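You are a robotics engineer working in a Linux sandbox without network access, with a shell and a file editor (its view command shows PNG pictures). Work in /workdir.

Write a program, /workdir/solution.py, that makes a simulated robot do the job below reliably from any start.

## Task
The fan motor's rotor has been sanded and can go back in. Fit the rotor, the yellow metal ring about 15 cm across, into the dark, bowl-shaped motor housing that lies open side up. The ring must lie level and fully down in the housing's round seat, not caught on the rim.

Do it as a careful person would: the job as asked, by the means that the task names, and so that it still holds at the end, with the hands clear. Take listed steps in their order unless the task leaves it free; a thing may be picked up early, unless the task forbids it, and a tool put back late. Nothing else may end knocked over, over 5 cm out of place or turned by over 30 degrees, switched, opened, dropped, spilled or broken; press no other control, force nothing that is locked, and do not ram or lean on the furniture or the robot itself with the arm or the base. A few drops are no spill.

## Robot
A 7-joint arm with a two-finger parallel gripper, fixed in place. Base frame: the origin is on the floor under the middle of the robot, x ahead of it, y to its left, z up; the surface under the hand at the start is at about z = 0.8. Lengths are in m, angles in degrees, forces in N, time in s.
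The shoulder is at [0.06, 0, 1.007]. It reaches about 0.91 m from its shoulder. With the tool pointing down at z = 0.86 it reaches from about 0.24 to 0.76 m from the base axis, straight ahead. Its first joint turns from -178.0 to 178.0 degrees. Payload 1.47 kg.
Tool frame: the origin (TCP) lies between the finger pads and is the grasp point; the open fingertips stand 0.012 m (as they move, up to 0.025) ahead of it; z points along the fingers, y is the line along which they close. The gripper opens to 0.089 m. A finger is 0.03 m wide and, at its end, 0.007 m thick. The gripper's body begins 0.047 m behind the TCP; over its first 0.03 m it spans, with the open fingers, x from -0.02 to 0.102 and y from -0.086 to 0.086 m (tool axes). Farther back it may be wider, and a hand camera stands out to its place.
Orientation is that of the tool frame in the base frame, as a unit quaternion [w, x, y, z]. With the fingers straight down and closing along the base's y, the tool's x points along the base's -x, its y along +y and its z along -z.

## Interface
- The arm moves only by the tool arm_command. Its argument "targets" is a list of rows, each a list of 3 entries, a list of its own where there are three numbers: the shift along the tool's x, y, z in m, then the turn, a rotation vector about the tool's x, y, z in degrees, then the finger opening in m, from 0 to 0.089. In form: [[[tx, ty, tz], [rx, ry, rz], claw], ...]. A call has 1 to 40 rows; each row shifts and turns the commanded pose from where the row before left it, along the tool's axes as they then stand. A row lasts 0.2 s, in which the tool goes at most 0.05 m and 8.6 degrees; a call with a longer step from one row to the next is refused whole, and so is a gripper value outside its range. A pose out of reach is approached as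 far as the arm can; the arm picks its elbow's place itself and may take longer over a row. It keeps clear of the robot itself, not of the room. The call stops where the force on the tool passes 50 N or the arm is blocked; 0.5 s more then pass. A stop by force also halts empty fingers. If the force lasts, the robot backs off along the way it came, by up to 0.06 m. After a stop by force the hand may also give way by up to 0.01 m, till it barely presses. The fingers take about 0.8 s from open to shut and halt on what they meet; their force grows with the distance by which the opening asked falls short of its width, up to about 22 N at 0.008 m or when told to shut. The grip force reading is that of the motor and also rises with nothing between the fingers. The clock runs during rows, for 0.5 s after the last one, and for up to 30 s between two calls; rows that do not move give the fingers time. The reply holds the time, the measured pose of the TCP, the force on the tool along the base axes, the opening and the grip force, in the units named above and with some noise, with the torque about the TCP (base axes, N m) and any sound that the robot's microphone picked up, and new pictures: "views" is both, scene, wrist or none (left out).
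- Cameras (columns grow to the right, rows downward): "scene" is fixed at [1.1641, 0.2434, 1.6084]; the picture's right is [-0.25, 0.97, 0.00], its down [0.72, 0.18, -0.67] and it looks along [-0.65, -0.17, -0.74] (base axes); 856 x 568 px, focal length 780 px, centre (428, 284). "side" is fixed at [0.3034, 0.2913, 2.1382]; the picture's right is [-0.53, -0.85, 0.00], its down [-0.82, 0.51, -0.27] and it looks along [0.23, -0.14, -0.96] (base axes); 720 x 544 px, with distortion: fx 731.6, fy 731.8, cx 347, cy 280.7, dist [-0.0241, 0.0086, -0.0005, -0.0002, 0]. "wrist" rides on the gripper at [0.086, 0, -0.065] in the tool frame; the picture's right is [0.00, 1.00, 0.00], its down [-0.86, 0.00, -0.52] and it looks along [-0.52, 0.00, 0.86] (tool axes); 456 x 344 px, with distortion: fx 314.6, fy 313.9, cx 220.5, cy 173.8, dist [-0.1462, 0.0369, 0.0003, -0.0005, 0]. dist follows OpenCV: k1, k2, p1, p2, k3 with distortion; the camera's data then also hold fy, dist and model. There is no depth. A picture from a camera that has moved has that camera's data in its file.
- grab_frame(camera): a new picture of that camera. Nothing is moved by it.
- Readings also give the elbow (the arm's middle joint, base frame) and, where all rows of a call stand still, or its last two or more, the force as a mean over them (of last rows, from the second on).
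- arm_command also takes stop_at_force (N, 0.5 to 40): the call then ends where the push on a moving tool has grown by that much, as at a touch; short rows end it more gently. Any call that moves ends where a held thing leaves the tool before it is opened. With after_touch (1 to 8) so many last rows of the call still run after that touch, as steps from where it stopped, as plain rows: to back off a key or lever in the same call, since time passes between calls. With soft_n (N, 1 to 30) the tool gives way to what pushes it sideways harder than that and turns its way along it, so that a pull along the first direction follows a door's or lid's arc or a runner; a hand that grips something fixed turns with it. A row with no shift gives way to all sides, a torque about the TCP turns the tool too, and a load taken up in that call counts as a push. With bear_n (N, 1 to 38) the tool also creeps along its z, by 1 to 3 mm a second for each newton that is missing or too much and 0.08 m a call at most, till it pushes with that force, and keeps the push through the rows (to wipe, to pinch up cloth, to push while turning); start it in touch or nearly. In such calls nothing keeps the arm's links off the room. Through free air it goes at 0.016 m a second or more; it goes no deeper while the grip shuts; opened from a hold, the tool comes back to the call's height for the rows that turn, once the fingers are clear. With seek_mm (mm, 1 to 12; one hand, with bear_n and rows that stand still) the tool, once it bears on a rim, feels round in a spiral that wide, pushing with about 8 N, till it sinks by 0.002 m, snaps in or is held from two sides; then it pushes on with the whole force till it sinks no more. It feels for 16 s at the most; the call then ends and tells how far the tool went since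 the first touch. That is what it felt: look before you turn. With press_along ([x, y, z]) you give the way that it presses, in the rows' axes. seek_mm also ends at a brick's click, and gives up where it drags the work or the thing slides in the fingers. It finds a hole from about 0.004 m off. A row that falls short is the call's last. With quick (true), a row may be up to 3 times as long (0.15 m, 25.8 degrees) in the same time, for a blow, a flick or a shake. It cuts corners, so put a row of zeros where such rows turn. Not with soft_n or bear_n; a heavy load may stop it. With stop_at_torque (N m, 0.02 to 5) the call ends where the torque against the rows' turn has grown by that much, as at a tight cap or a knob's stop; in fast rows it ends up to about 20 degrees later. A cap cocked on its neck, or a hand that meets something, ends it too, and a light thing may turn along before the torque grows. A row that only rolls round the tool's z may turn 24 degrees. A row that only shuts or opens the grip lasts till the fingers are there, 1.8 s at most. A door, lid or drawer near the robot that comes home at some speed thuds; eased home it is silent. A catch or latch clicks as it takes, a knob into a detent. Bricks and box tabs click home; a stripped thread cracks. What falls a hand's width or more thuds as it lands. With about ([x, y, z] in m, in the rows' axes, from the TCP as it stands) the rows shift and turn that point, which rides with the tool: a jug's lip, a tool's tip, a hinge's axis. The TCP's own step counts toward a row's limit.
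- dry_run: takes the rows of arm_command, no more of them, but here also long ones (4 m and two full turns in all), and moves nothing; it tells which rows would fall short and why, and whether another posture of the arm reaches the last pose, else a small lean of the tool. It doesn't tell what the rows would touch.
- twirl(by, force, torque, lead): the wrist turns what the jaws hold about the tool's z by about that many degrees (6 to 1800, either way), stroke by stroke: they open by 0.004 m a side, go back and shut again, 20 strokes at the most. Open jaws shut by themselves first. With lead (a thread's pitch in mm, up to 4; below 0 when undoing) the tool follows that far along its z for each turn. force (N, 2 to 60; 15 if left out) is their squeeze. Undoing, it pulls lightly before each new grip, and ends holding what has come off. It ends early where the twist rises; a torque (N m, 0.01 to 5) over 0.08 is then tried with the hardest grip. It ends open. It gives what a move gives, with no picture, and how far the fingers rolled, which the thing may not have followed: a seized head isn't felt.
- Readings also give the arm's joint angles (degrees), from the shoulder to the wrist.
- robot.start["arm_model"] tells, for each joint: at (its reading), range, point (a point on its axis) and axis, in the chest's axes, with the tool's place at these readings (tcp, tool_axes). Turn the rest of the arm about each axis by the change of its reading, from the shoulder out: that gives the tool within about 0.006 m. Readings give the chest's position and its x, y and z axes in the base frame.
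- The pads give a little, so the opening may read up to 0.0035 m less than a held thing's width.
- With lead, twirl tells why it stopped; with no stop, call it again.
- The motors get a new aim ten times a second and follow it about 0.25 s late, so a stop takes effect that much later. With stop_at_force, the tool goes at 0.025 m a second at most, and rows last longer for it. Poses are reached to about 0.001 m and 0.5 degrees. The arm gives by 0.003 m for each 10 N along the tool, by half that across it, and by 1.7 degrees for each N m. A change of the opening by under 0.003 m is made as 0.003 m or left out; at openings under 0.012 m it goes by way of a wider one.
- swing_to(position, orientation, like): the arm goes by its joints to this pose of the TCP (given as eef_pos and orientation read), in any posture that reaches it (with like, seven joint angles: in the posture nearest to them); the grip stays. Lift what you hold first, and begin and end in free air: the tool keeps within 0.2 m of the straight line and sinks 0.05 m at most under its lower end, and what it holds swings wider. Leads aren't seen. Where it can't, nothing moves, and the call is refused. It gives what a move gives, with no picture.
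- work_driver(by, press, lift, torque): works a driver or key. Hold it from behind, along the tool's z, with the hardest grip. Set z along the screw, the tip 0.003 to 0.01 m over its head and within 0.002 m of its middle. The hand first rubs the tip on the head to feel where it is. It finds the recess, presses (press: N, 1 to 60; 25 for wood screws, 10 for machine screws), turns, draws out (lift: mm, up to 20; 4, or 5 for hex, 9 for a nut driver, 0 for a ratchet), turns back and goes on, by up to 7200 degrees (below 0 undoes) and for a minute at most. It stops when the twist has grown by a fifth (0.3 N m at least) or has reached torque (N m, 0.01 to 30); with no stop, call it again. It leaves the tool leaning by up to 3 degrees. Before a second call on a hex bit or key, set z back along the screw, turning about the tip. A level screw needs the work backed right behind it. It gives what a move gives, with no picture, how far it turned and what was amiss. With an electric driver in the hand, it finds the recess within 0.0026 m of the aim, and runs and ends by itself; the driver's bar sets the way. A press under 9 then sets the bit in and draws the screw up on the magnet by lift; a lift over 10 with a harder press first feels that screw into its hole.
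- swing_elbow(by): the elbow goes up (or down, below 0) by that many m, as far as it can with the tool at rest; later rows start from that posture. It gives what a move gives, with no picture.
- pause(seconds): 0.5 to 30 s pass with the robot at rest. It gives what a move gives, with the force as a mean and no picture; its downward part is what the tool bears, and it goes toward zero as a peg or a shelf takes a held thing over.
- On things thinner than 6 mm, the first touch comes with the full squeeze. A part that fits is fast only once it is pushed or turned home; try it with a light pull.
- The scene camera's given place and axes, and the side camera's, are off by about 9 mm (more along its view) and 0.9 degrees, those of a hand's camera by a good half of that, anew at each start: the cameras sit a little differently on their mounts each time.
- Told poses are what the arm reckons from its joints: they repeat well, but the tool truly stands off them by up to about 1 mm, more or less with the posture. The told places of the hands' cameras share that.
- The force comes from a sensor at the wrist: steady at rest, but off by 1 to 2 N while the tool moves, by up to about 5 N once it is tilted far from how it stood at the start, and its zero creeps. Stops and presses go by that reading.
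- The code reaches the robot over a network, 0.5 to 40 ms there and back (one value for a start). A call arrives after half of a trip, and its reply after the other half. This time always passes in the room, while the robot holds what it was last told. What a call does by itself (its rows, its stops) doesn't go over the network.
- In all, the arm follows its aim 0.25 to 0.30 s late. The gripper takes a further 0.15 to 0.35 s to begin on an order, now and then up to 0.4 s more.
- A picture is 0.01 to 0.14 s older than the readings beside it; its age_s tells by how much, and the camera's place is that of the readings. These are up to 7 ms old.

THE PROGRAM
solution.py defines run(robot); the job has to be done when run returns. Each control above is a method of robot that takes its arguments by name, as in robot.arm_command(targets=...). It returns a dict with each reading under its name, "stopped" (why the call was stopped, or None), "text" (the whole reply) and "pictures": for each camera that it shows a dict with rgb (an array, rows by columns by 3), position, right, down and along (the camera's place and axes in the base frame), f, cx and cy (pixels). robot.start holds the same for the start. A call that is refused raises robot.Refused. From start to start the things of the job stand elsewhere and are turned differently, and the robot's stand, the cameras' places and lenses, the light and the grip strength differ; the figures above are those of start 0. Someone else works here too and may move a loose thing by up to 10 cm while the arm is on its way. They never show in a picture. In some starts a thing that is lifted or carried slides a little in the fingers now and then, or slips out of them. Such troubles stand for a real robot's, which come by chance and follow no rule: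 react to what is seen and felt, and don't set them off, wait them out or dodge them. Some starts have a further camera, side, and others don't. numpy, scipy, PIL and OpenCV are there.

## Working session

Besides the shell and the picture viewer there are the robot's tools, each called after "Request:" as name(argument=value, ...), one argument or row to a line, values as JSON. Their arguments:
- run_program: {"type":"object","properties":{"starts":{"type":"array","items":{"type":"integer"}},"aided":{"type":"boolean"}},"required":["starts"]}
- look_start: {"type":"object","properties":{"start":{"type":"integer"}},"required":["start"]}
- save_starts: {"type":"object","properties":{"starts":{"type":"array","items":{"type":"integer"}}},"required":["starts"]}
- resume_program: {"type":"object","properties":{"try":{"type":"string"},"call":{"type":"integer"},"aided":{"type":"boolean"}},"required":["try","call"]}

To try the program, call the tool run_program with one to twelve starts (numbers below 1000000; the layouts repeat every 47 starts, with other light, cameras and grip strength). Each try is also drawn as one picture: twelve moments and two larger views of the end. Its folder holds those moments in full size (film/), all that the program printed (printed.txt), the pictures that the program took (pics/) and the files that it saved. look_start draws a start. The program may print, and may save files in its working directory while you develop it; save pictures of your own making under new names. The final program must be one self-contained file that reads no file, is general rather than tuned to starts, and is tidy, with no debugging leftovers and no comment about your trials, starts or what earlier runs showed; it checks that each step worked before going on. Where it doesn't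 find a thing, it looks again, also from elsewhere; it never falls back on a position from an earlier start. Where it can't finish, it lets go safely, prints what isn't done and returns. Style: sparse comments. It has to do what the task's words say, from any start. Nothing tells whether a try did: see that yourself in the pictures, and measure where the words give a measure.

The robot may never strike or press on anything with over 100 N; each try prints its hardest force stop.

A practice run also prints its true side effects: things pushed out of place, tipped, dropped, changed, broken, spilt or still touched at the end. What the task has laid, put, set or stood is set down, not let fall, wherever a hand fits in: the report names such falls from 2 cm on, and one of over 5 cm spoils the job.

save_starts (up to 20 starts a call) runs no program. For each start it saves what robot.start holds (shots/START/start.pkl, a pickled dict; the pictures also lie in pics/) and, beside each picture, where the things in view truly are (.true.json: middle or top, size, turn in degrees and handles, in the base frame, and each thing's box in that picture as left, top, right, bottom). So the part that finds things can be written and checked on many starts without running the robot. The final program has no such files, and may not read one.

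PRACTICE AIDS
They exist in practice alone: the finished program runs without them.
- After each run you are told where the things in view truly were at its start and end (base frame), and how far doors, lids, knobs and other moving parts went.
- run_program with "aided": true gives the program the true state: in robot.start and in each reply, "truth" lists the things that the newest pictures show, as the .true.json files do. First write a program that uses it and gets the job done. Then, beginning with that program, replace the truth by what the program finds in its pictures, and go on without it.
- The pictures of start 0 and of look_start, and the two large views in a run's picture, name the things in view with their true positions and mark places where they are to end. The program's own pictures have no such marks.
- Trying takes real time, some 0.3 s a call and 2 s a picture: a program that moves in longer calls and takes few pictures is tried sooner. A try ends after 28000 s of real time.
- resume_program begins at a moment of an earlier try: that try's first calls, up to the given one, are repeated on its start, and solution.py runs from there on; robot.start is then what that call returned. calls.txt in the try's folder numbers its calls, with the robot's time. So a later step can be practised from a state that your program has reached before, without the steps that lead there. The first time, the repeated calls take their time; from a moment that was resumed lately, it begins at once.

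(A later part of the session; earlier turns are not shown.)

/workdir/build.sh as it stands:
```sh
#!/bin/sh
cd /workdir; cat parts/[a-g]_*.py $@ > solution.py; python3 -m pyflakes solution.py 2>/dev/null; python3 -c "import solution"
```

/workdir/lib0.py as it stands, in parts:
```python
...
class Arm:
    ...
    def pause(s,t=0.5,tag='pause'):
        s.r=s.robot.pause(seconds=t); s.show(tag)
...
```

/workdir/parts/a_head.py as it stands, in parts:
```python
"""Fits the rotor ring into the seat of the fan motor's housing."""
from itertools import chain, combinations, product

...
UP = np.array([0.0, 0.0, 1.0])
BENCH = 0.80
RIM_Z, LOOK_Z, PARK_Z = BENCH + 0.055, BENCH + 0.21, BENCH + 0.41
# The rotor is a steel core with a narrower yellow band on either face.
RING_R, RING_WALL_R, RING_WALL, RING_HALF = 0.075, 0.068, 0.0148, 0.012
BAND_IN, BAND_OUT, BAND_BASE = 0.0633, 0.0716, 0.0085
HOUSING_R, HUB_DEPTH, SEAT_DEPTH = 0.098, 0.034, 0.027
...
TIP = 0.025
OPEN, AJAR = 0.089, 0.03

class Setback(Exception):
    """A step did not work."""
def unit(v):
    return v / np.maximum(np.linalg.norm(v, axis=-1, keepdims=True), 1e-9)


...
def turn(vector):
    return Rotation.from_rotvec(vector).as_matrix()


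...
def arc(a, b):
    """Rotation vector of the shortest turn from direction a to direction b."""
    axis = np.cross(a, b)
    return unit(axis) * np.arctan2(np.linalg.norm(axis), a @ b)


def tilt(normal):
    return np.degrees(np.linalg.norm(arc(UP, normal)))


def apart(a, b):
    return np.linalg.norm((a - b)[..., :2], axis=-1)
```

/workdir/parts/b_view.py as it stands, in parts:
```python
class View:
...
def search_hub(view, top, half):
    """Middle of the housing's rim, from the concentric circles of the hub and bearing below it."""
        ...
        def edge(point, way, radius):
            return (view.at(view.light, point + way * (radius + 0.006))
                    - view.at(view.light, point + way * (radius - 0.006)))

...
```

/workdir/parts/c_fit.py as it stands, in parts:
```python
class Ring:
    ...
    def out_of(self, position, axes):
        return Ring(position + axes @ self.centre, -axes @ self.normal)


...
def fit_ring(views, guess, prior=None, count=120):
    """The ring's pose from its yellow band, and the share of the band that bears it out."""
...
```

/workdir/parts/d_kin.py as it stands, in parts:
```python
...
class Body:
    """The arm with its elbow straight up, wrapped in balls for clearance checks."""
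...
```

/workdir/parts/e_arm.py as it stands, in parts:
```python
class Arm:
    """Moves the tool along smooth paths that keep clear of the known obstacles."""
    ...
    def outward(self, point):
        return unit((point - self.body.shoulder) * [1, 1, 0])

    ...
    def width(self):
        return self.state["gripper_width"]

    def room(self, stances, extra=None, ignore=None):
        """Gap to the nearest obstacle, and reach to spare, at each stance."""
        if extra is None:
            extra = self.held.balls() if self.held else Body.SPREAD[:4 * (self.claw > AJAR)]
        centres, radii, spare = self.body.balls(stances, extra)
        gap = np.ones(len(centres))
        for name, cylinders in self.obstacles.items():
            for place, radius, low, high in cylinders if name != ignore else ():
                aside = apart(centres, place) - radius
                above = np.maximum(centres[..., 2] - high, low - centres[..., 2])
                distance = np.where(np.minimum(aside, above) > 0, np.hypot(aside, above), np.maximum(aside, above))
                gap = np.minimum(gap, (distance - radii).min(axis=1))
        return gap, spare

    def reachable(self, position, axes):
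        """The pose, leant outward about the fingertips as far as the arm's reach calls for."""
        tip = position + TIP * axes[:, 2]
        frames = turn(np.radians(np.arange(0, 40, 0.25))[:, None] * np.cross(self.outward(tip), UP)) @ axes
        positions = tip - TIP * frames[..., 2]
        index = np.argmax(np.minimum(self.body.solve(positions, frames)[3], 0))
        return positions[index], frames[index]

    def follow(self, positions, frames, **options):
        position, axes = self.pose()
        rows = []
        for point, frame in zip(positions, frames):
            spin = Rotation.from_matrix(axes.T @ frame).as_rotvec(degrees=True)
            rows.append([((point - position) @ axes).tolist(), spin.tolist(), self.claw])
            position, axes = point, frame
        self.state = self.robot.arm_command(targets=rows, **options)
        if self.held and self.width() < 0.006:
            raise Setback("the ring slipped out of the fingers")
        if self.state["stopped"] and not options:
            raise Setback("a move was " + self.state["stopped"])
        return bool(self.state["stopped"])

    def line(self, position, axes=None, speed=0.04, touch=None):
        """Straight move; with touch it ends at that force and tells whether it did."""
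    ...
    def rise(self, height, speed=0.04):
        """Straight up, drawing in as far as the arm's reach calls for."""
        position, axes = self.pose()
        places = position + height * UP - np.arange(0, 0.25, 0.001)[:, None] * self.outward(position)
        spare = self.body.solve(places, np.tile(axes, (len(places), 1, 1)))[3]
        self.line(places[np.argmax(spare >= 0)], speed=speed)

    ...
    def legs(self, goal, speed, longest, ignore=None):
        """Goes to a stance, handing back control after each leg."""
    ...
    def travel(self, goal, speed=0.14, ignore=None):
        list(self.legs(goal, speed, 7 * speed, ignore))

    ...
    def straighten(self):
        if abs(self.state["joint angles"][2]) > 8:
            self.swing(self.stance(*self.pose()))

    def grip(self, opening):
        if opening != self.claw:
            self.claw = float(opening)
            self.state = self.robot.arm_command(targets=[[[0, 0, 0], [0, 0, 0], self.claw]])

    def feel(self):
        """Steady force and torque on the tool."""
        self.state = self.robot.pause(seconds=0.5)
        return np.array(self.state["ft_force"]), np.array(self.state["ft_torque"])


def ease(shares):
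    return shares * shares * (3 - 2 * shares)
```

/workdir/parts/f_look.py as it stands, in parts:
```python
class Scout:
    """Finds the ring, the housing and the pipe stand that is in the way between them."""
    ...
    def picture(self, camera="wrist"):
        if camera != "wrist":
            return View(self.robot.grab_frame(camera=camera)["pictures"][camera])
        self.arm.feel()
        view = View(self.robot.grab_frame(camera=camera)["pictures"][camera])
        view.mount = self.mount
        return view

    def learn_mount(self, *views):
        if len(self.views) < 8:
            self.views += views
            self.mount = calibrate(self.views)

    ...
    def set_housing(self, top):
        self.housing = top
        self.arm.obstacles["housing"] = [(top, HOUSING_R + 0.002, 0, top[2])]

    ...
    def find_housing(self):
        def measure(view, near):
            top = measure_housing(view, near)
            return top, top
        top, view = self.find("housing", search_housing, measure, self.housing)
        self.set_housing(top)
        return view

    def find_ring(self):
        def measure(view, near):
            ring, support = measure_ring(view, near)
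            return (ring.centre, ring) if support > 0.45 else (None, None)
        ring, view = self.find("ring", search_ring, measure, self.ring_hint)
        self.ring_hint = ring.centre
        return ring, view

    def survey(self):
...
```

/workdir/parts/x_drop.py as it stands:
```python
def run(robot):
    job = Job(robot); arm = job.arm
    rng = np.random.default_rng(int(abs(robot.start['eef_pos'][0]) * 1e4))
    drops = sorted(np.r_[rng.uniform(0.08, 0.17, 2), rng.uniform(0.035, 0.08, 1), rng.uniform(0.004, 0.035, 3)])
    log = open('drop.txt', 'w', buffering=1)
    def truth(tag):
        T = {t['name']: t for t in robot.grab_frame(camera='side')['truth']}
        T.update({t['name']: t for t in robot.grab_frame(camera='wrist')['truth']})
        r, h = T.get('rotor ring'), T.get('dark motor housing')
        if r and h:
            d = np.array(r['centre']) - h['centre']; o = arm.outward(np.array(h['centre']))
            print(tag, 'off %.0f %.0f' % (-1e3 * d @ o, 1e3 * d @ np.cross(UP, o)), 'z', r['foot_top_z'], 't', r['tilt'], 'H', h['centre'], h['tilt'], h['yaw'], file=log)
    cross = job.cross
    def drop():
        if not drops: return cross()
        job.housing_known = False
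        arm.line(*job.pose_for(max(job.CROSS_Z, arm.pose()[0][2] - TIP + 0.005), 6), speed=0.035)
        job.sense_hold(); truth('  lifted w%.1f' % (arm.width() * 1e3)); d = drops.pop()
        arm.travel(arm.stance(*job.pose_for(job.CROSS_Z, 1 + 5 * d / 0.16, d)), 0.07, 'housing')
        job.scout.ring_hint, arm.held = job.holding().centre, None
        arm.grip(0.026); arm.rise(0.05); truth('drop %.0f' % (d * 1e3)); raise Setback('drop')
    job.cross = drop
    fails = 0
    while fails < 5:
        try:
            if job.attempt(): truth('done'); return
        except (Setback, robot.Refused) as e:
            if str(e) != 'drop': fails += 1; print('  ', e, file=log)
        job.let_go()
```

```bash
cd /workdir && sed -i "s/-e 's\/0\\\\.\/.\/g'/-e 's\/\\\\b0\\\\.\/.\/g'/" show.sh && cat show.sh && for s in 0 3 6; do echo == $s; ./show.sh runs/014_start$s | grep -v -E 'look_at|side' | tail -$((s==6?62:34)) | head -$((s==6?54:27)); done
```

```text
#!/bin/sh
grep -v -E '^[0-9]+ (pau|swi)|search_housing|  fit_ring|w 0.08' $1/out.txt | sed -e 's/stopped in row \([0-9]*\): /S\1 /' -e 's/, / /g' -e 's/\b0\././g' | cut -c1-125
== 0
278 arm 419.2 [.5737 .3044 1.0245] F [.5 .3 .5] T [-.05 .07 .0] w .03 J3 6 
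281 pic wrist ([.553 .319 .847] 14) ([.56 .323 .827] 0)
   search_hub ([.5598 .3226 .855 ] .645) .3s
284 pic wrist ([.553 .319 .847] 14) ([.56 .323 .827] 0)
   measure_ring (Ring([.552  .3188 .846 ] t13.6) 1.000) .2s
> pick (Ring([.552  .3188 .846 ] t13.6) .)
   choose_grasp ([.4884 .3233 .8727] lean13.6 .003) .2s
285 arm 426.4 [.5761 .3047 1.0343] F [.3 .1 .4] T [-.02 .04 -.01] w .0296 J3 6 
286 arm 429.7 [.4981 .3284 .9163] F [.3 .4 .5] T [-.05 .01 .01] w .0296 J3 0 
288 pic wrist ([.553 .319 .847] 14) ([.56 .323 .827] 0)
289 arm 432.3 [.4955 .3269 .9059] F [.8 .2 .4] T [-.01 .08 -.02] w .0296 J3 0 
290 arm 434.8 [.4906 .3244 .883] F [.5 .2 .4] T [-.02 .05 -.01] w .0296 J3 0 
291 arm 437.3 [.4896 .3237 .8771] F [.4 .1 1.2] T [.0 .06 -.01] w .0296 J3 0 S10 the force on the tool changed by as much as 
292 arm 438.6 [.4902 .3243 .8789] F [.8 .5 3.6] T [.07 .18 .01] w .0144 J3 0 
> cross ()
293 arm 440.8 [.4816 .3222 .8941] F [.3 .0 -5.5] T [.01 .46 .0] w .0152 J3 -2 
294 arm 444.8 [.5018 .2849 .8937] F [.4 .2 -5.4] T [-.23 .41 .01] w .0152 J3 1 
> insert ()
296 pic wrist ([.56 .322 .877] 1) ([.558 .322 .827] 0)
   search_hub ([.5579 .3215 .855 ] .617) .3s
297 arm 447.1 [.4995 .2841 .8911] F [.2 .2 -5.3] T [-.25 .36 .0] w .0152 J3 1 
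298 arm 449.2 [.5035 .2853 .8871] F [.2 .1 -5.7] T [-.21 .33 -.01] w .0152 J3 1 
299 arm 452.3 [.5024 .2867 .879] F [.3 .0 -4.3] T [-.11 .23 -.01] w .0152 J3 1 S12 the force on the tool changed by as much a
300 arm 453.6 [.5034 .287 .88] F [.6 .8 -3.2] T [-.06 .11 .02] w .0152 J3 1 
> let_go ()
301 arm 454.8 [.5035 .287 .879] F [.3 .2 .5] T [-.03 .03 -.01] w .03 J3 1 
302 arm 456.6 [.5065 .2888 .9183] F [.5 .6 .6] T [-.08 .05 .0] w .03 J3 1 
== 3
201 arm 314.2 [.6001 .3262 1.0237] F [-.3 -.5 .2] T [.07 -.03 -.02] w .03 J3 1 
204 pic wrist ([.578 .34 .847] 14) ([.584 .345 .827] 0)
   search_hub ([.5844 .3455 .855 ] .656) .2s
207 pic wrist ([.578 .34 .847] 14) ([.584 .345 .827] 0)
   measure_ring (Ring([.5776 .34   .8462] t13.4) .983) .2s
> pick (Ring([.5776 .34   .8462] t13.4) .)
   choose_grasp ([.556  .2798 .8728] lean13.4 .003) .2s
208 arm 321.3 [.6021 .3264 1.0317] F [-.3 -.3 -.1] T [.05 -.04 -.01] w .0305 J3 0 
209 arm 323.3 [.5642 .2865 .9164] F [-.5 -.2 .4] T [.03 -.08 -.01] w .0305 J3 2 
211 pic wrist ([.578 .34 .847] 14) ([.584 .345 .827] 0)
212 arm 325.9 [.5621 .2844 .906] F [-.5 .1 -.2] T [-.02 -.07 .0] w .0305 J3 2 
213 arm 328.5 [.5582 .2806 .8821] F [-.5 .0 .1] T [.01 -.07 .0] w .0305 J3 2 
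214 arm 330.7 [.5572 .2801 .8777] F [-1.1 -.4 .5] T [.0 -.1 -.01] w .0305 J3 2 S8 the force on the tool changed by as much as
215 arm 331.9 [.5581 .2805 .8793] F [.7 -.4 2.9] T [.0 -.02 .01] w .0144 J3 2 
> cross ()
216 arm 334.1 [.552 .2743 .894] F [.2 .3 -5.7] T [-.39 .17 .0] w .0149 J3 4 
217 arm 338.1 [.5267 .3071 .8951] F [.1 -.4 -5.6] T [-.16 .34 -.01] w .0149 J3 0 
> insert ()
219 pic wrist ([.583 .345 .878] 2) ([.583 .344 .827] 0)
   search_hub ([.5832 .3441 .855 ] .667) .2s
220 arm 340.3 [.5262 .3066 .8925] F [.1 -.4 -5.6] T [-.15 .34 .0] w .0149 J3 0 
221 arm 342.5 [.5288 .3081 .8878] F [-.4 -.3 -6.1] T [-.17 .26 -.01] w .0149 J3 0 
222 arm 345.5 [.5292 .3089 .8788] F [.0 .1 -4.7] T [-.17 .26 -.01] w .0149 J3 0 S12 the force on the tool changed by as much 
223 arm 346.9 [.5304 .3088 .8793] F [-.2 -.4 -3.6] T [-.02 -.01 -.04] w .0149 J3 0 
> let_go ()
224 arm 348.1 [.5301 .3091 .8784] F [-.3 -.4 .1] T [.05 -.05 -.01] w .0295 J3 0 
225 arm 349.8 [.5342 .3121 .9182] F [-.1 -.1 -.1] T [.02 -.02 -.01] w .0295 J3 0 
== 6
225 arm 341.9 [.5069 .2886 .95] F [-.2 -.1 -.2] T [.04 -.03 .0] w .0296 J3 -3 
226 arm 344.0 [.5794 .3056 1.0246] F [-.2 .2 .2] T [-.01 -.05 .0] w .0296 J3 -1 
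229 pic wrist ([.557 .321 .846] 5) ([.559 .323 .827] 0)
   search_hub ([.5584 .322  .855 ] .603) .3s
232 pic wrist ([.557 .321 .846] 5) ([.559 .323 .827] 0)
   measure_ring (Ring([.5565 .3205 .8447] t4.9) .992) .4s
> pick (Ring([.5565 .3205 .8447] t4.9) .)
   choose_grasp ([.5004 .2844 .8635] lean4.9 .013) .2s
233 arm 351.7 [.5791 .3069 1.0208] F [-.2 .0 .1] T [.01 -.04 .0] w .03 J3 -1 
234 arm 353.7 [.5032 .2868 .9077] F [-.1 .1 .2] T [.01 -.02 .0] w .03 J3 -3 
236 pic wrist ([.557 .321 .846] 5) ([.559 .323 .827] 0)
237 arm 356.4 [.5028 .2863 .8972] F [-.2 .0 .1] T [.01 -.05 .0] w .03 J3 -3 
238 arm 358.2 [.5023 .2853 .883] F [-.2 .1 .0] T [.0 -.04 .0] w .03 J3 -3 
239 arm 360.5 [.5014 .2857 .8782] F [-.2 .0 .7] T [-.01 .01 .01] w .0304 J3 -3 S9 the force on the tool changed by as much as
240 arm 361.9 [.502 .2861 .8791] F [1.6 2.1 1.7] T [.0 -.03 .03] w .0148 J3 -3 
> cross ()
241 arm 363.5 [.4967 .2801 .905] F [-.5 -2.4 -2.9] T [-.19 -.02 -.18] w .0148 J3 -3 
242 arm 364.9 [.4995 .2849 .905] F [-1.6 -3.4 -1.5] T [-.24 -.06 -.18] w .014 J3 -3 
> insert ()
244 pic wrist ([.55 .323 .851] 21) ([.558 .326 .827] 0)
   search_hub ([.5579 .3251 .855 ] .686) .3s
245 arm 367.2 [.5005 .2884 .9025] F [-1.6 -3.3 -.7] T [-.27 -.04 -.19] w .0136 J3 -2 
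246 arm 368.5 [.502 .2901 .8999] F [-.2 .0 .2] T [.03 -.04 .0] w .0 J3 -2 S5 the held thing left the tool; the commanded pose
! insert the ring slipped out of the fingers
> let_go ()
247 arm 369.9 [.5021 .29 .8998] F [-.2 .1 .0] T [-.01 -.03 .0] w .03 J3 -2 
248 arm 371.5 [.5038 .2911 .9399] F [-.1 -.1 -.2] T [.02 -.02 -.01] w .03 J3 -2 
249 arm 372.4 [.5041 .2911 .9498] F [.0 .2 .0] T [-.01 -.01 -.01] w .03 J3 -2 
250 arm 374.4 [.5786 .3094 1.0249] F [-.1 .2 -.2] T [-.02 -.03 -.01] w .03 J3 -1 
253 pic wrist ([.555 .329 .847] 14) ([.562 .331 .827] 0)
   search_hub ([.562  .3301 .855 ] .601) .4s
256 pic wrist ([.555 .329 .847] 14) ([.562 .331 .827] 0)
   measure_ring (Ring([.5536 .328  .8463] t14.0) 1.000) .3s
> pick (Ring([.5536 .328  .8463] t14.0) .)
   choose_grasp ([.4916 .3428 .8734] lean14.0 .002) .3s
257 arm 382.0 [.578 .3118 1.0365] F [-.1 -.1 -.2] T [.03 -.04 -.01] w .0296 J3 0 
258 arm 385.8 [.5022 .3457 .9176] F [.0 .1 .3] T [.01 -.02 .0] w .0296 J3 -7 
260 pic wrist ([.555 .329 .847] 14) ([.562 .331 .827] 0)
261 arm 388.6 [.4992 .3452 .9064] F [.0 .1 .2] T [.0 -.01 .01] w .0296 J3 -7 
262 arm 391.3 [.4936 .3436 .8828] F [-.2 .1 .0] T [.0 -.05 .0] w .0296 J3 -7 
263 arm 393.8 [.4921 .3432 .8771] F [-.3 .1 .5] T [-.02 -.02 .01] w .03 J3 -7 S10 the force on the tool changed by as much as
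264 arm 395.2 [.4928 .3432 .8789] F [.3 1.3 2.8] T [-.08 .03 .0] w .0148 J3 -7 
> cross ()
265 arm 397.5 [.4846 .3423 .893] F [.1 .1 -5.9] T [.09 .4 -.01] w .0148 J3 -10 
266 arm 402.6 [.5045 .2931 .8929] F [-.2 .4 -6.0] T [-.25 .29 -.01] w .0152 J3 -5 
> insert ()
268 pic wrist ([.562 .33 .877] 1) ([.561 .331 .827] 0)
   search_hub ([.5606 .3298 .855 ] .596) .2s
269 arm 404.9 [.5031 .2922 .8904] F [.1 .0 -5.7] T [-.21 .33 -.01] w .0152 J3 -5 
270 arm 407.1 [.5061 .2941 .8859] F [-.1 .3 -5.7] T [-.24 .27 .0] w .0152 J3 -5 
271 arm 409.6 [.5058 .2935 .8788] F [.3 .4 -5.2] T [-.23 .29 .0] w .0152 J3 -5 S10 the force on the tool changed by as much a
272 arm 411.0 [.506 .2941 .8795] F [.5 .7 -3.6] T [-.03 .03 .01] w .0152 J3 -5 
> let_go ()
273 arm 412.1 [.5059 .294 .8786] F [-.2 .3 .0] T [-.03 -.05 .0] w .0304 J3 -5 
```

```bash
cd /workdir && ./show.sh runs/014_start0 | grep -v -E 'look_at|side' | tail -98 | head -62 | grep -v 'w .0\(29\|30\|3 \)'
```

```text
219 arm 333.5 [.4765 .2707 .8958] F [-1.4 -.1 -3.2] T [-.2 .22 .05] w .0168 J3 -2 
220 arm 335.7 [.4794 .2727 .8932] F [-3.3 -1.2 -1.1] T [-.19 .02 .0] w .0144 J3 -2 
221 arm 337.0 [.4794 .2725 .892] F [-1.2 -.5 -.4] T [-.07 .05 -.01] w .0144 J3 -2 S4 the force on the tool changed by as much
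222 arm 338.3 [.4794 .2725 .8919] F [-.3 -.2 .0] T [-.05 -.01 -.03] w .0144 J3 -2 
> let_go ()
229 pic wrist ([.535 .308 .847] 13) ([.542 .313 .827] 0)
   search_hub ([.5413 .3118 .855 ] .651) .3s
232 pic wrist ([.535 .308 .847] 13) ([.542 .313 .827] 0)
   measure_ring (Ring([.5346 .3067 .8457] t13.3) .992) .2s
> pick (Ring([.5346 .3067 .8457] t13.3) .)
   choose_grasp ([.5126 .2466 .8721] lean13.3 .004) .3s
236 pic wrist ([.535 .308 .847] 13) ([.542 .313 .827] 0)
240 arm 363.2 [.5138 .2481 .879] F [.0 .6 3.3] T [-.05 -.02 .09] w .0148 J3 1 
> cross ()
241 arm 365.3 [.5087 .2414 .8933] F [.6 .2 -5.0] T [-.39 .17 -.01] w .0185 J3 2 
242 arm 369.3 [.4808 .2727 .8967] F [-1.2 .6 -2.9] T [-.18 .27 .09] w .016 J3 2 
> insert ()
244 pic wrist ([.538 .311 .849] 17) ([.545 .316 .827] 0)
   search_hub ([.5444 .3148 .855 ] .690) .3s
245 arm 372.2 [.485 .2759 .8944] F [-2.9 -1.5 -.2] T [-.09 .24 .05] w .0148 J3 2 
246 arm 374.3 [.4886 .2786 .8939] F [-6.3 -3.0 9.4] T [-.19 .14 .01] w .0137 J3 2 
247 arm 375.5 [.4888 .2786 .894] F [-.9 .1 -.2] T [-.1 .09 .02] w .0137 J3 2 S3 the force on the tool changed by as much as w
248 arm 376.8 [.4888 .2786 .8939] F [.0 .3 .2] T [-.06 .05 .04] w .0137 J3 2 
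> let_go ()
255 pic wrist ([.543 .313 .847] 13) ([.55 .318 .827] 0)
   search_hub ([.5497 .3169 .855 ] .650) .4s
258 pic wrist ([.543 .313 .847] 13) ([.55 .318 .827] 0)
   measure_ring (Ring([.5429 .3122 .8459] t13.1) .992) .2s
> pick (Ring([.5429 .3122 .8459] t13.1) .)
   choose_grasp ([.5156 .2543 .8723] lean13.1 .003) .2s
262 pic wrist ([.543 .313 .847] 13) ([.55 .318 .827] 0)
266 arm 401.0 [.5169 .2555 .8792] F [.8 .3 3.3] T [-.04 .04 .18] w .0152 J3 4 
> cross ()
267 arm 403.1 [.5109 .2485 .8922] F [1.0 .1 -5.0] T [-.41 .19 -.04] w .0185 J3 6 
268 arm 406.7 [.489 .2785 .8956] F [-1.1 .6 -3.5] T [-.11 .31 .13] w .0168 J3 5 
> insert ()
270 pic wrist ([.546 .317 .849] 17) ([.553 .32 .827] 0)
   search_hub ([.5527 .3201 .855 ] .687) .3s
271 arm 409.0 [.4927 .2795 .8925] F [-2.8 -1.5 -.2] T [-.1 .3 .01] w .0156 J3 5 
272 arm 411.1 [.4976 .2834 .8926] F [-3.6 -3.1 7.1] T [-.13 .14 .02] w .0144 J3 5 
273 arm 412.3 [.4978 .2835 .8928] F [-1.3 -1.5 .4] T [-.15 .09 -.01] w .014 J3 5 S3 the force on the tool changed by as much 
274 arm 413.6 [.4974 .2838 .8928] F [2.5 -1.1 -.4] T [-.06 .06 -.02] w .014 J3 5 
> let_go ()
```

```bash
cd /workdir && ./show.sh runs/014_start0 | grep -v -E 'look_at|side' | grep -B18 '^219 ' | grep -v 'w .0\(29\|30\|3 \)'; for s in 0 3 6 15; do grep -h -B1 'choose_grasp' runs/014_start$s/out.txt | grep -v '^--' | sed -e 's/.*\] t/t/' -e 's/.*lean/lean/' -e 's/[()]//g' -e 's/ 0\.[0-9]s//' | tr '\n' ' '; echo; done
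```

```text
   search_hub ([.5365 .3107 .855 ] .642) .3s
206 pic wrist ([.532 .309 .847] 8) ([.536 .312 .827] 0)
   measure_ring (Ring([.5322 .3079 .8462] t7.6) .992) .2s
> pick (Ring([.5322 .3079 .8462] t7.6) .)
   choose_grasp ([.4803 .2675 .868 ] lean7.6 .008) .2s
210 pic wrist ([.532 .309 .847] 8) ([.536 .312 .827] 0)
214 arm 327.8 [.4813 .2692 .8789] F [-.4 1.0 3.7] T [-.05 .08 .0] w .0148 J3 -2 
> cross ()
215 arm 329.5 [.4754 .2649 .8979] F [-1.1 .3 -4.1] T [-.24 .29 .04] w .0172 J3 -2 
216 arm 331.3 [.4756 .2703 .8998] F [-2.9 -.3 -2.7] T [-.24 .25 .03] w .0175 J3 -2 
> insert ()
218 pic wrist ([.533 .307 .852] 19) ([.538 .311 .827] 0)
   search_hub ([.5371 .3102 .855 ] .691) .2s
219 arm 333.5 [.4765 .2707 .8958] F [-1.4 -.1 -3.2] T [-.2 .22 .05] w .0168 J3 -2 
t0.3 . lean0.3 0 t24.9 . lean24.9 0 t32.6 . lean32.6 0 t0.8 . lean0.8 0 t35.5 . lean35.5 0 t35.5 . lean35.5 0 t35.2 . lean35.2 0 t7.6 . lean7.6 0.008 t13.3 . lean13.3 0.004 t13.1 . lean13.1 0.003 t13.6 . lean13.6 0.003 
t0.3 . lean0.3 0 t31.0 . lean31.0 0 t34.4 . lean34.4 0 t0.8 . lean0.8 0 t18.5 . lean18.5 0 t25.5 . lean25.5 0 t7.4 . lean7.4 0.009 t13.4 . lean13.4 0.003 
t0.1 . lean0.1 0 t28.9 . lean28.9 0 t29.4 . lean29.4 0 t0.5 . lean0.5 0 t27.1 . lean27.1 0 t30.8 . lean30.8 0 t7.0 . lean7.0 0.010 t13.2 . lean13.2 0.003 t4.9 . lean4.9 0.013 t14.0 . lean14.0 0.002 
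t0.2 . lean0.2 0 t29.8 . lean29.8 0 t35.0 . lean35.0 0 t37.0 . lean37.0 0.000 t24.5 . lean24.5 0 t22.8 . lean22.8 0 t21.4 . lean21.4 0 t6.3 . lean6.3 0.010 t12.9 . lean12.9 0.003 
```

```bash
cd /workdir && ./show.sh runs/014_start0 | grep -v -E 'look_at|side' | grep -B30 '^206 ' | grep -v 'w .0\(29\|30\|3 \)'; echo; ./show.sh runs/014_start6 | grep -v -E 'look_at|side' | grep -B26 '^229 ' | grep -v 'w .0\(29\|30\|3 \)'
```

```text
177 pic wrist ([.517 .3 .855] 35) ([.536 .312 .827] 0)
   search_hub ([.5368 .3113 .855 ] .636) .2s
180 pic wrist ([.517 .3 .855] 35) ([.536 .312 .827] 0)
   measure_ring (Ring([.517  .2991 .8542] t35.2) 1.000) .2s
> pick (Ring([.517  .2991 .8542] t35.2) .)
   choose_grasp ([.477  .2725 .904 ] lean35.2 0) .2s
184 pic wrist ([.517 .3 .855] 35) ([.536 .312 .827] 0)
188 arm 291.2 [.4748 .2721 .9004] F [1.3 2.1 .5] T [.07 -.02 .02] w .0144 J3 -3 
> cross ()
189 arm 295.0 [.4582 .2613 .905] F [.2 .2 -5.4] T [-.25 .38 .01] w .0148 J3 -3 
190 arm 296.6 [.4803 .2735 .8904] F [.1 .2 -5.3] T [-.25 .35 .0] w .0148 J3 -3 
> insert ()
192 pic wrist ([.537 .311 .884] 1) ([.536 .312 .827] 0)
   search_hub ([.5359 .311  .855 ] .409) .2s
193 arm 298.8 [.4785 .2734 .8869] F [.4 .2 -5.5] T [-.25 .38 .0] w .0148 J3 -3 
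194 arm 300.9 [.4814 .2754 .8829] F [.3 .3 -5.5] T [-.26 .35 -.01] w .0148 J3 -3 
195 arm 303.1 [.4798 .2744 .8787] F [.3 .1 -5.2] T [-.23 .37 -.01] w .0148 J3 -3 S8 the force on the tool changed by as much 
196 arm 304.4 [.4806 .2751 .8793] F [-.2 -.1 -3.1] T [-.08 .1 -.01] w .016 J3 -3 
> let_go ()
203 pic wrist ([.532 .309 .847] 8) ([.536 .312 .827] 0)
   search_hub ([.5365 .3107 .855 ] .642) .3s
206 pic wrist ([.532 .309 .847] 8) ([.536 .312 .827] 0)

206 pic wrist ([.554 .317 .848] 13) ([.56 .323 .827] 0)
   measure_ring (Ring([.5532 .3163 .8465] t13.2) .933) .2s
> pick (Ring([.5532 .3163 .8465] t13.2) .)
   choose_grasp ([.4934 .2936 .873 ] lean13.2 .003) .2s
210 pic wrist ([.554 .317 .848] 13) ([.56 .323 .827] 0)
214 arm 325.0 [.4949 .2956 .8789] F [1.2 .8 3.2] T [-.11 .25 .03] w .0152 J3 -4 
> cross ()
215 arm 327.4 [.4867 .2901 .8941] F [-.5 -.1 -6.2] T [-.11 .31 -.01] w .0152 J3 -4 
216 arm 329.4 [.5013 .2844 .8943] F [-.1 .0 -5.7] T [-.21 .32 -.01] w .0152 J3 -3 
> insert ()
218 pic wrist ([.559 .322 .881] 3) ([.559 .323 .827] 0)
   search_hub ([.5582 .3217 .855 ] .600) .2s
219 arm 331.8 [.5008 .2844 .891] F [-.1 -.1 -5.8] T [-.18 .31 .0] w .0152 J3 -3 
220 arm 334.1 [.5032 .2861 .8868] F [.0 .0 -5.9] T [-.19 .3 .0] w .0152 J3 -3 
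221 arm 336.8 [.503 .2861 .8788] F [.1 .1 -5.6] T [-.18 .31 .0] w .0152 J3 -3 S11 the force on the tool changed by as much as
222 arm 338.1 [.5038 .2867 .8799] F [.4 .5 -3.4] T [.01 -.07 .03] w .0156 J3 -3 
> let_go ()
229 pic wrist ([.557 .321 .846] 5) ([.559 .323 .827] 0)
```

```bash
cd /workdir && cat > parts/g_job.py <<'E'
class Job:
    CARRY_Z, CROSS_Z = BENCH + 0.035, RIM_Z + 0.012
    # Distances of the ring from the housing's middle: clear of it, flat on its rim, and propped up in it.
    BESIDE, ON_RIM, PROPPED = 0.2, 0.055, 0.015
    FINGER_CORNERS = np.array(list(product((-0.015, 0.015), (-0.022, -0.015, 0.015, 0.022), [TIP])))

    def __init__(self, robot):
        self.arm = Arm(robot)
        self.scout = Scout(robot, self.arm)
        self.surveyed = self.housing_known = False
        self.bad_grips = []
        self.wall_depth = self.pitch = self.droop = self.tare = 0.0

    def offset(self, ring):
        return apart(ring.centre, self.scout.housing)

    def is_seated(self, ring):
        raised = ring.centre[2] - RING_HALF - (RIM_Z - SEAT_DEPTH)
        return tilt(ring.normal) < 2.5 and self.offset(ring) < 0.006 and abs(raised) < 0.008

    def floor(self, points):
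        radii = apart(points, self.scout.housing)
        return np.select([radii < RING_R, radii < HOUSING_R + 0.004], [RIM_Z - SEAT_DEPTH, RIM_Z], BENCH)

    def choose_grasp(self, ring):
        """Tool pose astride the ring's wall, fingertips level with its underside, and the depth that is barred."""
        arm, best = self.arm, (np.inf, None, None, None)
        for angle, pitch in product(range(-70, 101, 5), (0, -8, 8, -16, 16)):
            spoke = turn(arc(UP, ring.normal)) @ turn(np.radians(angle) * UP) @ -arm.outward(ring.centre)
            tip = ring.centre + RING_WALL_R * spoke - RING_HALF * ring.normal
            axes = turn(np.radians(pitch) * spoke) @ np.c_[np.cross(ring.normal, spoke), spoke, -ring.normal]
            position, axes = arm.reachable(tip - TIP * axes[:, 2], axes)
            corners = position + self.FINGER_CORNERS @ axes.T
            barred = max(0, (self.floor(corners) - corners[:, 2]).max())
            stance = arm.stance(position + (barred + 0.014) * UP, axes)
            (gap,), (spare,) = arm.room(stance, Body.SPREAD[:0])
            headroom = (position[2] + Body.HAND[1:, :3] @ axes[2] - Body.HAND[1:, 3]).min() + barred - BENCH
            skew, roll = np.degrees(np.arcsin(np.abs(ring.normal @ axes[:, :2])))
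            cost = (0.03 * abs(angle) + 0.7 * roll + 0.08 * skew ** 2 + 1500 * barred + 200 * max(0.03 - gap, 0)
                    + 6 * sum(apart(tip, other) < 0.03 for other in self.bad_grips))
            possible = min(gap, headroom) > 0.003 and spare > -0.01 and stance[1] > 0.22 and abs(stance[3]) < 2.85
            if possible and barred < 0.019 and cost < best[0]:
                best = cost, position, axes, barred
        if best[1] is None:
            raise Setback("the fingers have no room at the ring")
        return best[1:]

    def pick(self, ring, view):
        arm, scout, normal = self.arm, self.scout, ring.normal
        position, axes, barred = self.choose_grasp(ring)
        arm.straighten()
        arm.grip(AJAR)
        arm.travel(arm.stance(*arm.reachable(position + 0.045 * normal, axes)))
        close = scout.picture()
        self.tare = arm.load()
        scout.learn_mount(view, close)
        still, support = fit_ring([close], ring)
        if support < 0.15 or apart(still.centre, ring.centre) > 0.012:
            raise Setback("the ring is no longer where it was seen")
        position = position + fit_ring([view, close], ring)[0].centre - ring.centre
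        self.bad_grips.append(position + TIP * axes[:, 2])
        arm.line(*arm.reachable(position + 0.034 * normal, axes), speed=0.02)
        if arm.line(*arm.reachable(position + (barred + 0.007) * normal, axes), speed=0.012, touch=4):
            raise Setback("the fingers met something beside the ring")
        arm.line(position - 0.002 * normal, axes, speed=0.005, touch=3)
        short = (arm.pose()[0] - position) @ normal
        arm.grip(0)
        if not RING_WALL - 0.0015 < arm.width() < RING_WALL + 0.009:
            raise Setback("the fingers did not close on the ring's core")
        self.bad_grips.pop()
        self.wall_depth, self.pitch = TIP - RING_HALF + short, -np.arcsin(normal @ axes[:, 0])
        self.sense_hold()
        # Only a grip over the wall's whole height bears the ring's weight.
        if short > 0.004 and self.offset(ring) < self.ON_RIM:
            self.housing_known = False
            raise Setback("the ring is caught in the housing and has to be propped up")
        if short > 0.004 and tilt(-axes[:, 2]) > 8 and self.offset(ring) > self.BESIDE:
            arm.travel(arm.stance(*arm.pose()) + [0, -0.07, 0.002, 0, 0, 0], 0.04)
            raise Setback("the ring had to be drawn nearer")

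    def hang(self):
        return turn([0, self.pitch, 0]) @ turn([-np.radians(self.droop), 0, 0])

    def sense_hold(self):
        """Updates how the ring hangs in the hand; as it droops, it prises the fingers apart."""
        self.droop = np.clip(1 + 5000 * (self.arm.width() - RING_WALL), 1.5, 12)
        hang = self.hang()
        self.arm.held = Ring([0, 0, self.wall_depth] - RING_WALL_R * hang[:, 1], hang[:, 2])

    def check_hold(self, droop):
        self.sense_hold()
        borne = self.arm.load() - self.tare
        if self.droop > droop or borne < 0.7 * RING_WEIGHT or self.arm.width() < RING_WALL - 0.0015:
            raise Setback("the ring slid in the fingers")

    def holding(self):
        return self.arm.held.out_of(*self.arm.pose())

    def here(self):
        """The held ring's middle, and the level direction from there to the fingers."""
        return self.holding().centre, unit(self.arm.pose()[1] @ self.hang()[:, 1] * [1, 1, 0])

    def short_of_housing(self, distance):
        spoke = -self.arm.outward(self.scout.housing)
        return self.scout.housing + distance * spoke, spoke

    def pose_for(self, centre, spoke, height, slope):
        """Tool pose with the ring's gripped side at a height and its free side raised by slope degrees."""
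        axes = np.c_[np.cross(UP, spoke), spoke, -UP] @ turn([np.radians(slope), 0, 0]) @ self.hang().T
        position = centre - axes @ self.arm.held.centre
        position[2] = height - max(TIP, self.wall_depth + RING_HALF) * axes[2, 2]
        return self.arm.reachable(position, axes)

    def bring(self):
        """Carries the ring low over the bench, to short of the housing."""
        arm = self.arm
        arm.line(*self.pose_for(*self.here(), self.CARRY_Z, 2), speed=0.025)
        self.check_hold(8)
        distance = np.clip(apart(self.scout.housing, arm.body.shoulder) - 0.36, self.BESIDE, 0.25)
        for _ in arm.legs(arm.stance(*self.pose_for(*self.short_of_housing(distance), self.CARRY_Z, 2)), 0.08, 0.14):
            self.check_hold(8)
        self.check_hold(5)

    def cross(self):
        """Lifts the ring above the housing's rim and takes it across, its free side well up till that is over."""
        arm, self.housing_known = self.arm, False
        arm.line(*self.pose_for(*self.here(), max(self.CROSS_Z, arm.pose()[0][2] - TIP + 0.005), 6), speed=0.035)
        self.check_hold(7)
        for distance, slope in ((0.185, 6), (0.16, 6), (self.ON_RIM, 3), (0, 1)):
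            if distance == 0 or self.offset(self.holding()) > distance + 0.01:
                pose = self.pose_for(*self.short_of_housing(distance), self.CROSS_Z, slope)
                arm.travel(arm.stance(*pose), 0.07, "housing")
                self.check_hold(7)

    def insert(self):
        """Dips the ring's free side into the seat, rests the fingers on the rim and lets the ring settle."""
        arm, scout = self.arm, self.scout
        view = scout.picture()
        top, score = search_hub(view, scout.housing, 0.012)
        if score < 0.4:
            top, score = search_hub(view, scout.housing, 0.035)
        if score < 0.22:
            raise Setback("the housing is no longer where it was seen")
        scout.set_housing(top)
        dip = -np.degrees((SEAT_DEPTH - 0.004 + max(0, TIP - RING_HALF - self.wall_depth)) / (2 * BAND_OUT))
        arm.line(*self.pose_for(*self.short_of_housing(0), RIM_Z + 0.007, 0), speed=0.02)
        self.check_hold(8)
        arm.line(*self.pose_for(*self.short_of_housing(-0.0005), RIM_Z + 0.003, dip), speed=0.016)
        # With the free side snug against the seat's wall, the gripped side clears its edge.
        arm.line(*self.pose_for(*self.short_of_housing(-0.003), RIM_Z + 0.002, dip), speed=0.008)
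        arm.line(*self.pose_for(*self.short_of_housing(-0.003), RIM_Z - 0.008, dip), speed=0.005, touch=2)
        scout.ring_hint, arm.held = self.holding().centre, None
        arm.grip(arm.width() - 0.0025)

    def set_down(self):
        """Lowers the held ring to the nearest place where it can be gripped afresh."""
        arm, housing = self.arm, self.scout.housing
        centre, spoke = self.here()
        away, offset = unit((centre - housing) * [1, 1, 0]), apart(centre, housing)
        if offset < 0.035:
            arm.line(*self.pose_for(housing + self.PROPPED * spoke, spoke, self.CROSS_Z, -16), speed=0.02)
            return
        floor = RIM_Z if offset < 0.11 else BENCH
        if offset < 0.18:
            centre = housing + (self.ON_RIM if floor == RIM_Z else self.BESIDE) * away
            arm.travel(arm.stance(*self.pose_for(centre, spoke, self.CROSS_Z, 0)), 0.05, "housing")
        arm.line(*self.pose_for(centre, spoke, floor - 0.004, 1.5 - self.droop), speed=0.02, touch=6)

    def let_go(self):
        arm = self.arm
        try:
            if arm.held and arm.width() > EMPTY:
                self.set_down()
        except (Setback, arm.robot.Refused) as setback:
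            print(f"On the way down, {setback}.")
        if arm.held:
            self.scout.ring_hint, arm.held = self.holding().centre, None
        arm.grip(max(arm.claw, AJAR))
        position, axes = arm.pose()
        if position[2] < LOOK_Z - 0.07:
            arm.line(*arm.reachable(position - 0.04 * axes[:, 2], axes))
            arm.rise(max(0.0, LOOK_Z - 0.1 - position[2]), 0.08)

    def attempt(self):
        """One round of looking and, unless the ring is seen in its seat, of fitting it."""
        scout = self.scout
        if not self.surveyed:
            scout.survey()
        elif not self.housing_known:
            scout.find_housing()
        self.surveyed = self.housing_known = True
        ring, view = scout.find_ring()
        if self.is_seated(ring):
            return True
        self.pick(ring, view)
        if self.offset(ring) > 0.28:
            self.bring()
        self.cross()
        self.insert()
        return False


def run(robot):
    job = Job(robot)
    for _ in range(30):
        for step in (job.attempt, job.let_go):
            try:
                if step():
                    print("The rotor lies level and fully down in the housing's seat.")
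                    return
            except (Setback, robot.Refused) as setback:
                print(f"Trying again: {setback}.")
    print("Not done: the rotor was not seen lying in the housing's seat.")
E
python3 - <<'E'
s=open('/workdir/parts/a_head.py').read()
s=s.replace("OPEN, AJAR = 0.089, 0.03","OPEN, AJAR, EMPTY = 0.089, 0.03, 0.006").replace("import chain, ","import ")
s=s.replace("RING_R, RING_WALL_R, RING_WALL, RING_HALF = 0.075, 0.068, 0.0148, 0.012","RING_R, RING_WALL_R, RING_WALL, RING_HALF, RING_WEIGHT = 0.075, 0.068, 0.0148, 0.012, 5.9")
s=s.replace("0.0633, 0.0716","0.063, 0.0713")
open('/workdir/parts/a_head.py','w').write(s)
s=open('/workdir/parts/e_arm.py').read()
s=s.replace("self.width() < 0.006","self.width() < EMPTY")
s=s.replace('''    def room(self''','''    def load(self):
        return -self.state["ft_force"][2]

    def room(self''')
a=s.index("    def feel(self)"); b=s.index("def ease(")
s=s[:a]+'''    def settle(self):
        self.state = self.robot.pause(seconds=0.5)


'''+s[b:]
open('/workdir/parts/e_arm.py','w').write(s)
s=open('/workdir/parts/f_look.py').read()
s=s.replace("arm.feel()","arm.settle()")
open('/workdir/parts/f_look.py','w').write(s)
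s=open('/workdir/parts/x_drop.py').read()
s=s.replace("job.pose_for(max(","job.pose_for(*job.here(), max(").replace("job.pose_for(job.CROSS_Z, 1 + 5 * d / 0.16, d)","job.pose_for(*job.short_of_housing(d), job.CROSS_Z, 1 + 5 * d / 0.16)")
s=s.replace("job.sense_hold(); truth('  lifted w%.1f' % (arm.width() * 1e3));","truth('  lifted w%.1f' % (arm.width() * 1e3)); job.check_hold(7);")
s=s.replace("rng.uniform(0.08, 0.17, 2), rng.uniform(0.035, 0.08, 1), rng.uniform(0.004, 0.035, 3)","rng.uniform(0.08, 0.17, 1), rng.uniform(0.02, 0.035, 1), rng.uniform(0.003, 0.01, 1)").replace("fails < 5","fails < 12")
open('/workdir/parts/x_drop.py','w').write(s)
E
./build.sh parts/x_drop.py parts/x_trace.py
```

```text
(no output)
```

Request:
run_program(
  starts=[4,7,5,26,73],
  aided=true,
)

```text
start 4: the program ran to its end; ended at 384 s after 265 calls; force stops 0; side effects: housing was pushed out of place; picture: runs/015_start4/film.png
truly, at the start (base frame, m): rotor ring middle [0.051, -0.787, 0.815], turned 0.0 degrees; rotor seat of the housing top [0.438, -0.576, 0.828], turned 0.0 degrees; steel pipe stand middle [0.125, -0.576, 0.953], turned 0.0 degrees
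truly, at the end (base frame, m): rotor ring middle [0.344, -0.551, 0.843], turned 28.0 degrees; rotor seat of the housing top [0.342, -0.55, 0.831], turned -12.0 degrees; dark motor housing middle [0.342, -0.55, 0.83], turned -12.0 degrees; red nozzle cap middle [0.385, -0.726, 0.939], turned 0.0 degrees; old ball bearing middle [0.342, -0.55, 0.819], turned -12.0 degrees; steel pipe stand middle [0.125, -0.576, 0.953], turned 0.0 degrees; tan oil bottle middle [0.385, -0.726, 0.859], turned 0.0 degrees; red combination pliers middle [0.216, -0.693, 0.81], turned -148.0 degrees; jaw of the red combination pliers middle [0.234, -0.699, 0.81], turned to 0.0 degrees (shut 0.0, open 32.0); black taped joint middle [0.197, -0.665, 0.809], turned -15.0 degrees; white wire curl middle [0.204, -0.681, 0.804], turned 0.0 degrees; torn cardboard scrap middle [0.194, -0.748, 0.805], turned 0.0 degrees; black stator lead middle [0.365, -0.845, 0.856]; brown wire offcut middle [0.146, -0.774, 0.804], turned 0.0 degrees; wound stator middle [0.383, -0.873, 0.872], turned -14.0 degrees; red stator lead middle [0.352, -0.891, 0.862]
truly, parts that move: jaw of the red combination pliers turns from 0 (shut) to 32 (open) degrees: -0 at the start, -0 to -0 on the way, 0 at the end; jaw of the old red pliers turns from 0 (shut) to 32 (open) degrees: 0 at the start, 0 to 0 on the way, 0 at the end

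start 7: the program ran to its end; ended at 233 s after 155 calls; force stops 0; side effects: none; picture: runs/015_start7/film.png
truly, at the start (base frame, m): rotor ring middle [0.051, -0.787, 0.815], turned 0.0 degrees; rotor seat of the housing top [0.438, -0.576, 0.828], turned 0.0 degrees; steel pipe stand middle [0.125, -0.576, 0.953], turned 0.0 degrees; dark motor housing middle [0.438, -0.576, 0.827], turned 0.0 degrees; old ball bearing middle [0.438, -0.576, 0.816], turned 0.0 degrees
truly, at the end (base frame, m): rotor ring middle [0.431, -0.565, 0.84], turned 50.0 degrees; rotor seat of the housing top [0.431, -0.565, 0.828], turned 0.0 degrees; red nozzle cap middle [0.385, -0.726, 0.939], turned 0.0 degrees; dark motor housing middle [0.431, -0.565, 0.827], turned 0.0 degrees; old ball bearing middle [0.431, -0.565, 0.816], turned 0.0 degrees; tan oil bottle middle [0.385, -0.726, 0.859], turned 0.0 degrees; steel pipe stand middle [0.125, -0.576, 0.953], turned 0.0 degrees; jaw of the red combination pliers middle [0.234, -0.699, 0.81], turned to 0.0 degrees (shut 0.0, open 32.0); red combination pliers middle [0.216, -0.693, 0.81], turned -148.0 degrees; black taped joint middle [0.197, -0.665, 0.809], turned -15.0 degrees; white wire curl middle [0.204, -0.681, 0.804], turned 0.0 degrees; black stator lead middle [0.365, -0.845, 0.856]; blue bottle cap middle [0.485, -0.887, 1.052], turned 0.0 degrees; dark grey water bottle middle [0.485, -0.887, 0.929], turned 0.0 degrees; small brass nut middle [0.458, -0.826, 0.802], turned 10.0 degrees; white terminal link middle [0.476, -0.831, 0.801], turned -25.0 degrees
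truly, parts that move: jaw of the red combination pliers turns from 0 (shut) to 32 (open) degrees: -0 at the start, -0 to -0 on the way, 0 at the end; jaw of the old red pliers turns from 0 (shut) to 32 (open) degrees: 0 at the start, 0 to 0 on the way, 0 at the end

start 5: the program ran to its end; ended at 308 s after 195 calls; force stops 0; side effects: none; picture: runs/015_start5/film.png
truly, at the start (base frame, m): rotor ring middle [0.001, -0.787, 0.815], turned 0.0 degrees; rotor seat of the housing top [0.388, -0.576, 0.828], turned 0.0 degrees; knotted cable stub middle [-0.215, -0.568, 0.804], turned 0.0 degrees; old dusting brush middle [-0.155, -0.58, 0.806], turned -38.0 degrees; yellow wire offcut middle [-0.212, -0.59, 0.801], turned 0.0 degrees; tangled white offcut middle [-0.196, -0.605, 0.801], turned 0.0 degrees; capacitor lead middle [-0.218, -0.61, 0.806]; capacitor lead middle [-0.215, -0.617, 0.805]; old silver capacitor middle [-0.261, -0.619, 0.813], turned -69.0 degrees; steel pipe stand middle [0.075, -0.576, 0.953], turned 0.0 degrees; thin green wire middle [-0.354, -0.599, 0.801]; bent green wire middle [-0.376, -0.616, 0.801]; slotted blade screw middle [-0.284, -0.695, 0.817], turned 0.0 degrees; torn foil wrapper middle [-0.142, -0.716, 0.813], its own corners [[-0.154, -0.757, 0.82], [-0.103, -0.733, 0.806], [-0.13, -0.676, 0.804], [-0.181, -0.7, 0.816]], 100% lying open; slotted blade screw middle [-0.311, -0.713, 0.817], turned 0.0 degrees; green wire offcut middle [-0.393, -0.675, 0.801], turned 0.0 degrees
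truly, at the end (base frame, m): rotor ring middle [0.381, -0.565, 0.84], turned 45.0 degrees; rotor seat of the housing top [0.379, -0.565, 0.828], turned 0.0 degrees; red nozzle cap middle [0.335, -0.726, 0.939], turned 0.0 degrees; dark motor housing middle [0.379, -0.565, 0.827], turned 0.0 degrees; old ball bearing middle [0.379, -0.565, 0.816], turned 0.0 degrees; tan oil bottle middle [0.335, -0.726, 0.859], turned 0.0 degrees; steel pipe stand middle [0.075, -0.576, 0.953], turned 0.0 degrees; jaw of the red combination pliers middle [0.184, -0.699, 0.81], turned to 0.0 degrees (shut 0.0, open 32.0); red combination pliers middle [0.166, -0.693, 0.81], turned -148.0 degrees; blue bottle cap middle [0.435, -0.887, 1.052], turned 0.0 degrees; black taped joint middle [0.147, -0.665, 0.809], turned -15.0 degrees; black stator lead middle [0.315, -0.845, 0.856]; white wire curl middle [0.154, -0.681, 0.804], turned 0.0 degrees; dark grey water bottle middle [0.435, -0.887, 0.929], turned 0.0 degrees; small brass nut middle [0.408, -0.826, 0.802], turned 10.0 degrees; white terminal link middle [0.426, -0.831, 0.801], turned -25.0 degrees
truly, parts that move: jaw of the red combination pliers turns from 0 (shut) to 32 (open) degrees: -0 at the start, -0 to -0 on the way, 0 at the end; jaw of the old red pliers turns from 0 (shut) to 32 (open) degrees: 0 at the start, 0 to 0 on the way, 0 at the end

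start 26: the program ran to its end; ended at 513 s after 340 calls; force stops 0; side effects: housing was pushed out of place; picture: runs/015_start26/film.png
truly, at the start (base frame, m): rotor ring middle [0.201, -0.787, 0.815], turned 0.0 degrees; rotor seat of the housing top [0.588, -0.576, 0.828], turned 0.0 degrees; steel pipe stand middle [0.275, -0.576, 0.953], turned 0.0 degrees
truly, at the end (base frame, m): rotor ring middle [0.542, -0.521, 0.851], turned -30.0 degrees; rotor seat of the housing top [0.552, -0.532, 0.828], turned 2.0 degrees; dark motor housing middle [0.552, -0.532, 0.828], turned 2.0 degrees; old ball bearing middle [0.552, -0.532, 0.816], turned 2.0 degrees; steel pipe stand middle [0.275, -0.575, 0.953], turned 0.0 degrees; red nozzle cap middle [0.535, -0.726, 0.939], turned 0.0 degrees; tan oil bottle middle [0.535, -0.726, 0.859], turned 0.0 degrees; black taped joint middle [0.347, -0.665, 0.809], turned -15.0 degrees; red combination pliers middle [0.366, -0.693, 0.81], turned -148.0 degrees; jaw of the red combination pliers middle [0.384, -0.699, 0.81], turned to 0.0 degrees (shut 0.0, open 32.0); white wire curl middle [0.354, -0.681, 0.804], turned 0.0 degrees; torn cardboard scrap middle [0.344, -0.748, 0.805], turned 0.0 degrees; black stator lead middle [0.515, -0.845, 0.856]; brown wire offcut middle [0.296, -0.774, 0.804], turned 0.0 degrees; small brass nut middle [0.608, -0.826, 0.802], turned 10.0 degrees; white terminal link middle [0.626, -0.831, 0.801], turned -25.0 degrees
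truly, parts that move: jaw of the red combination pliers turns from 0 (shut) to 32 (open) degrees: -0 at the start, -0 to -0 on the way, 0 at the end; jaw of the old red pliers turns from 0 (shut) to 32 (open) degrees: 0 at the start, 0 to 0 on the way, 0 at the end

start 73: the program ran to its end; ended at 527 s after 357 calls; force stops 0; side effects: housing was pushed out of place; picture: runs/015_start73/film.png
truly, at the start (base frame, m): rotor ring middle [0.201, -0.787, 0.815], turned 0.0 degrees; rotor seat of the housing top [0.588, -0.576, 0.828], turned 0.0 degrees; steel pipe stand middle [0.275, -0.576, 0.953], turned 0.0 degrees; dark motor housing middle [0.588, -0.576, 0.827], turned 0.0 degrees
truly, at the end (base frame, m): rotor ring middle [0.511, -0.502, 0.849], turned -33.0 degrees; rotor seat of the housing top [0.514, -0.507, 0.83], turned 3.0 degrees; dark motor housing middle [0.514, -0.507, 0.83], turned 3.0 degrees; old ball bearing middle [0.514, -0.507, 0.818], turned 3.0 degrees; steel pipe stand middle [0.275, -0.575, 0.953], turned 0.0 degrees; red nozzle cap middle [0.535, -0.726, 0.939], turned 0.0 degrees; black taped joint middle [0.347, -0.665, 0.809], turned -15.0 degrees; red combination pliers middle [0.366, -0.693, 0.81], turned -148.0 degrees; tan oil bottle middle [0.535, -0.726, 0.859], turned 0.0 degrees; white wire curl middle [0.354, -0.681, 0.804], turned 0.0 degrees; jaw of the red combination pliers middle [0.384, -0.699, 0.81], turned to 0.0 degrees (shut 0.0, open 32.0); torn cardboard scrap middle [0.344, -0.748, 0.805], turned 0.0 degrees; brown wire offcut middle [0.296, -0.774, 0.804], turned 0.0 degrees; black stator lead middle [0.515, -0.845, 0.856]; small brass nut middle [0.608, -0.826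, 0.802], turned 10.0 degrees; wound stator middle [0.533, -0.873, 0.872], turned -15.0 degrees
truly, parts that move: jaw of the red combination pliers turns from 0 (shut) to 32 (open) degrees: -0 at the start, -0 to -0 on the way, 0 at the end; jaw of the old red pliers turns from 0 (shut) to 32 (open) degrees: 0 at the start, 0 to 0 on the way, 0 at the end
```

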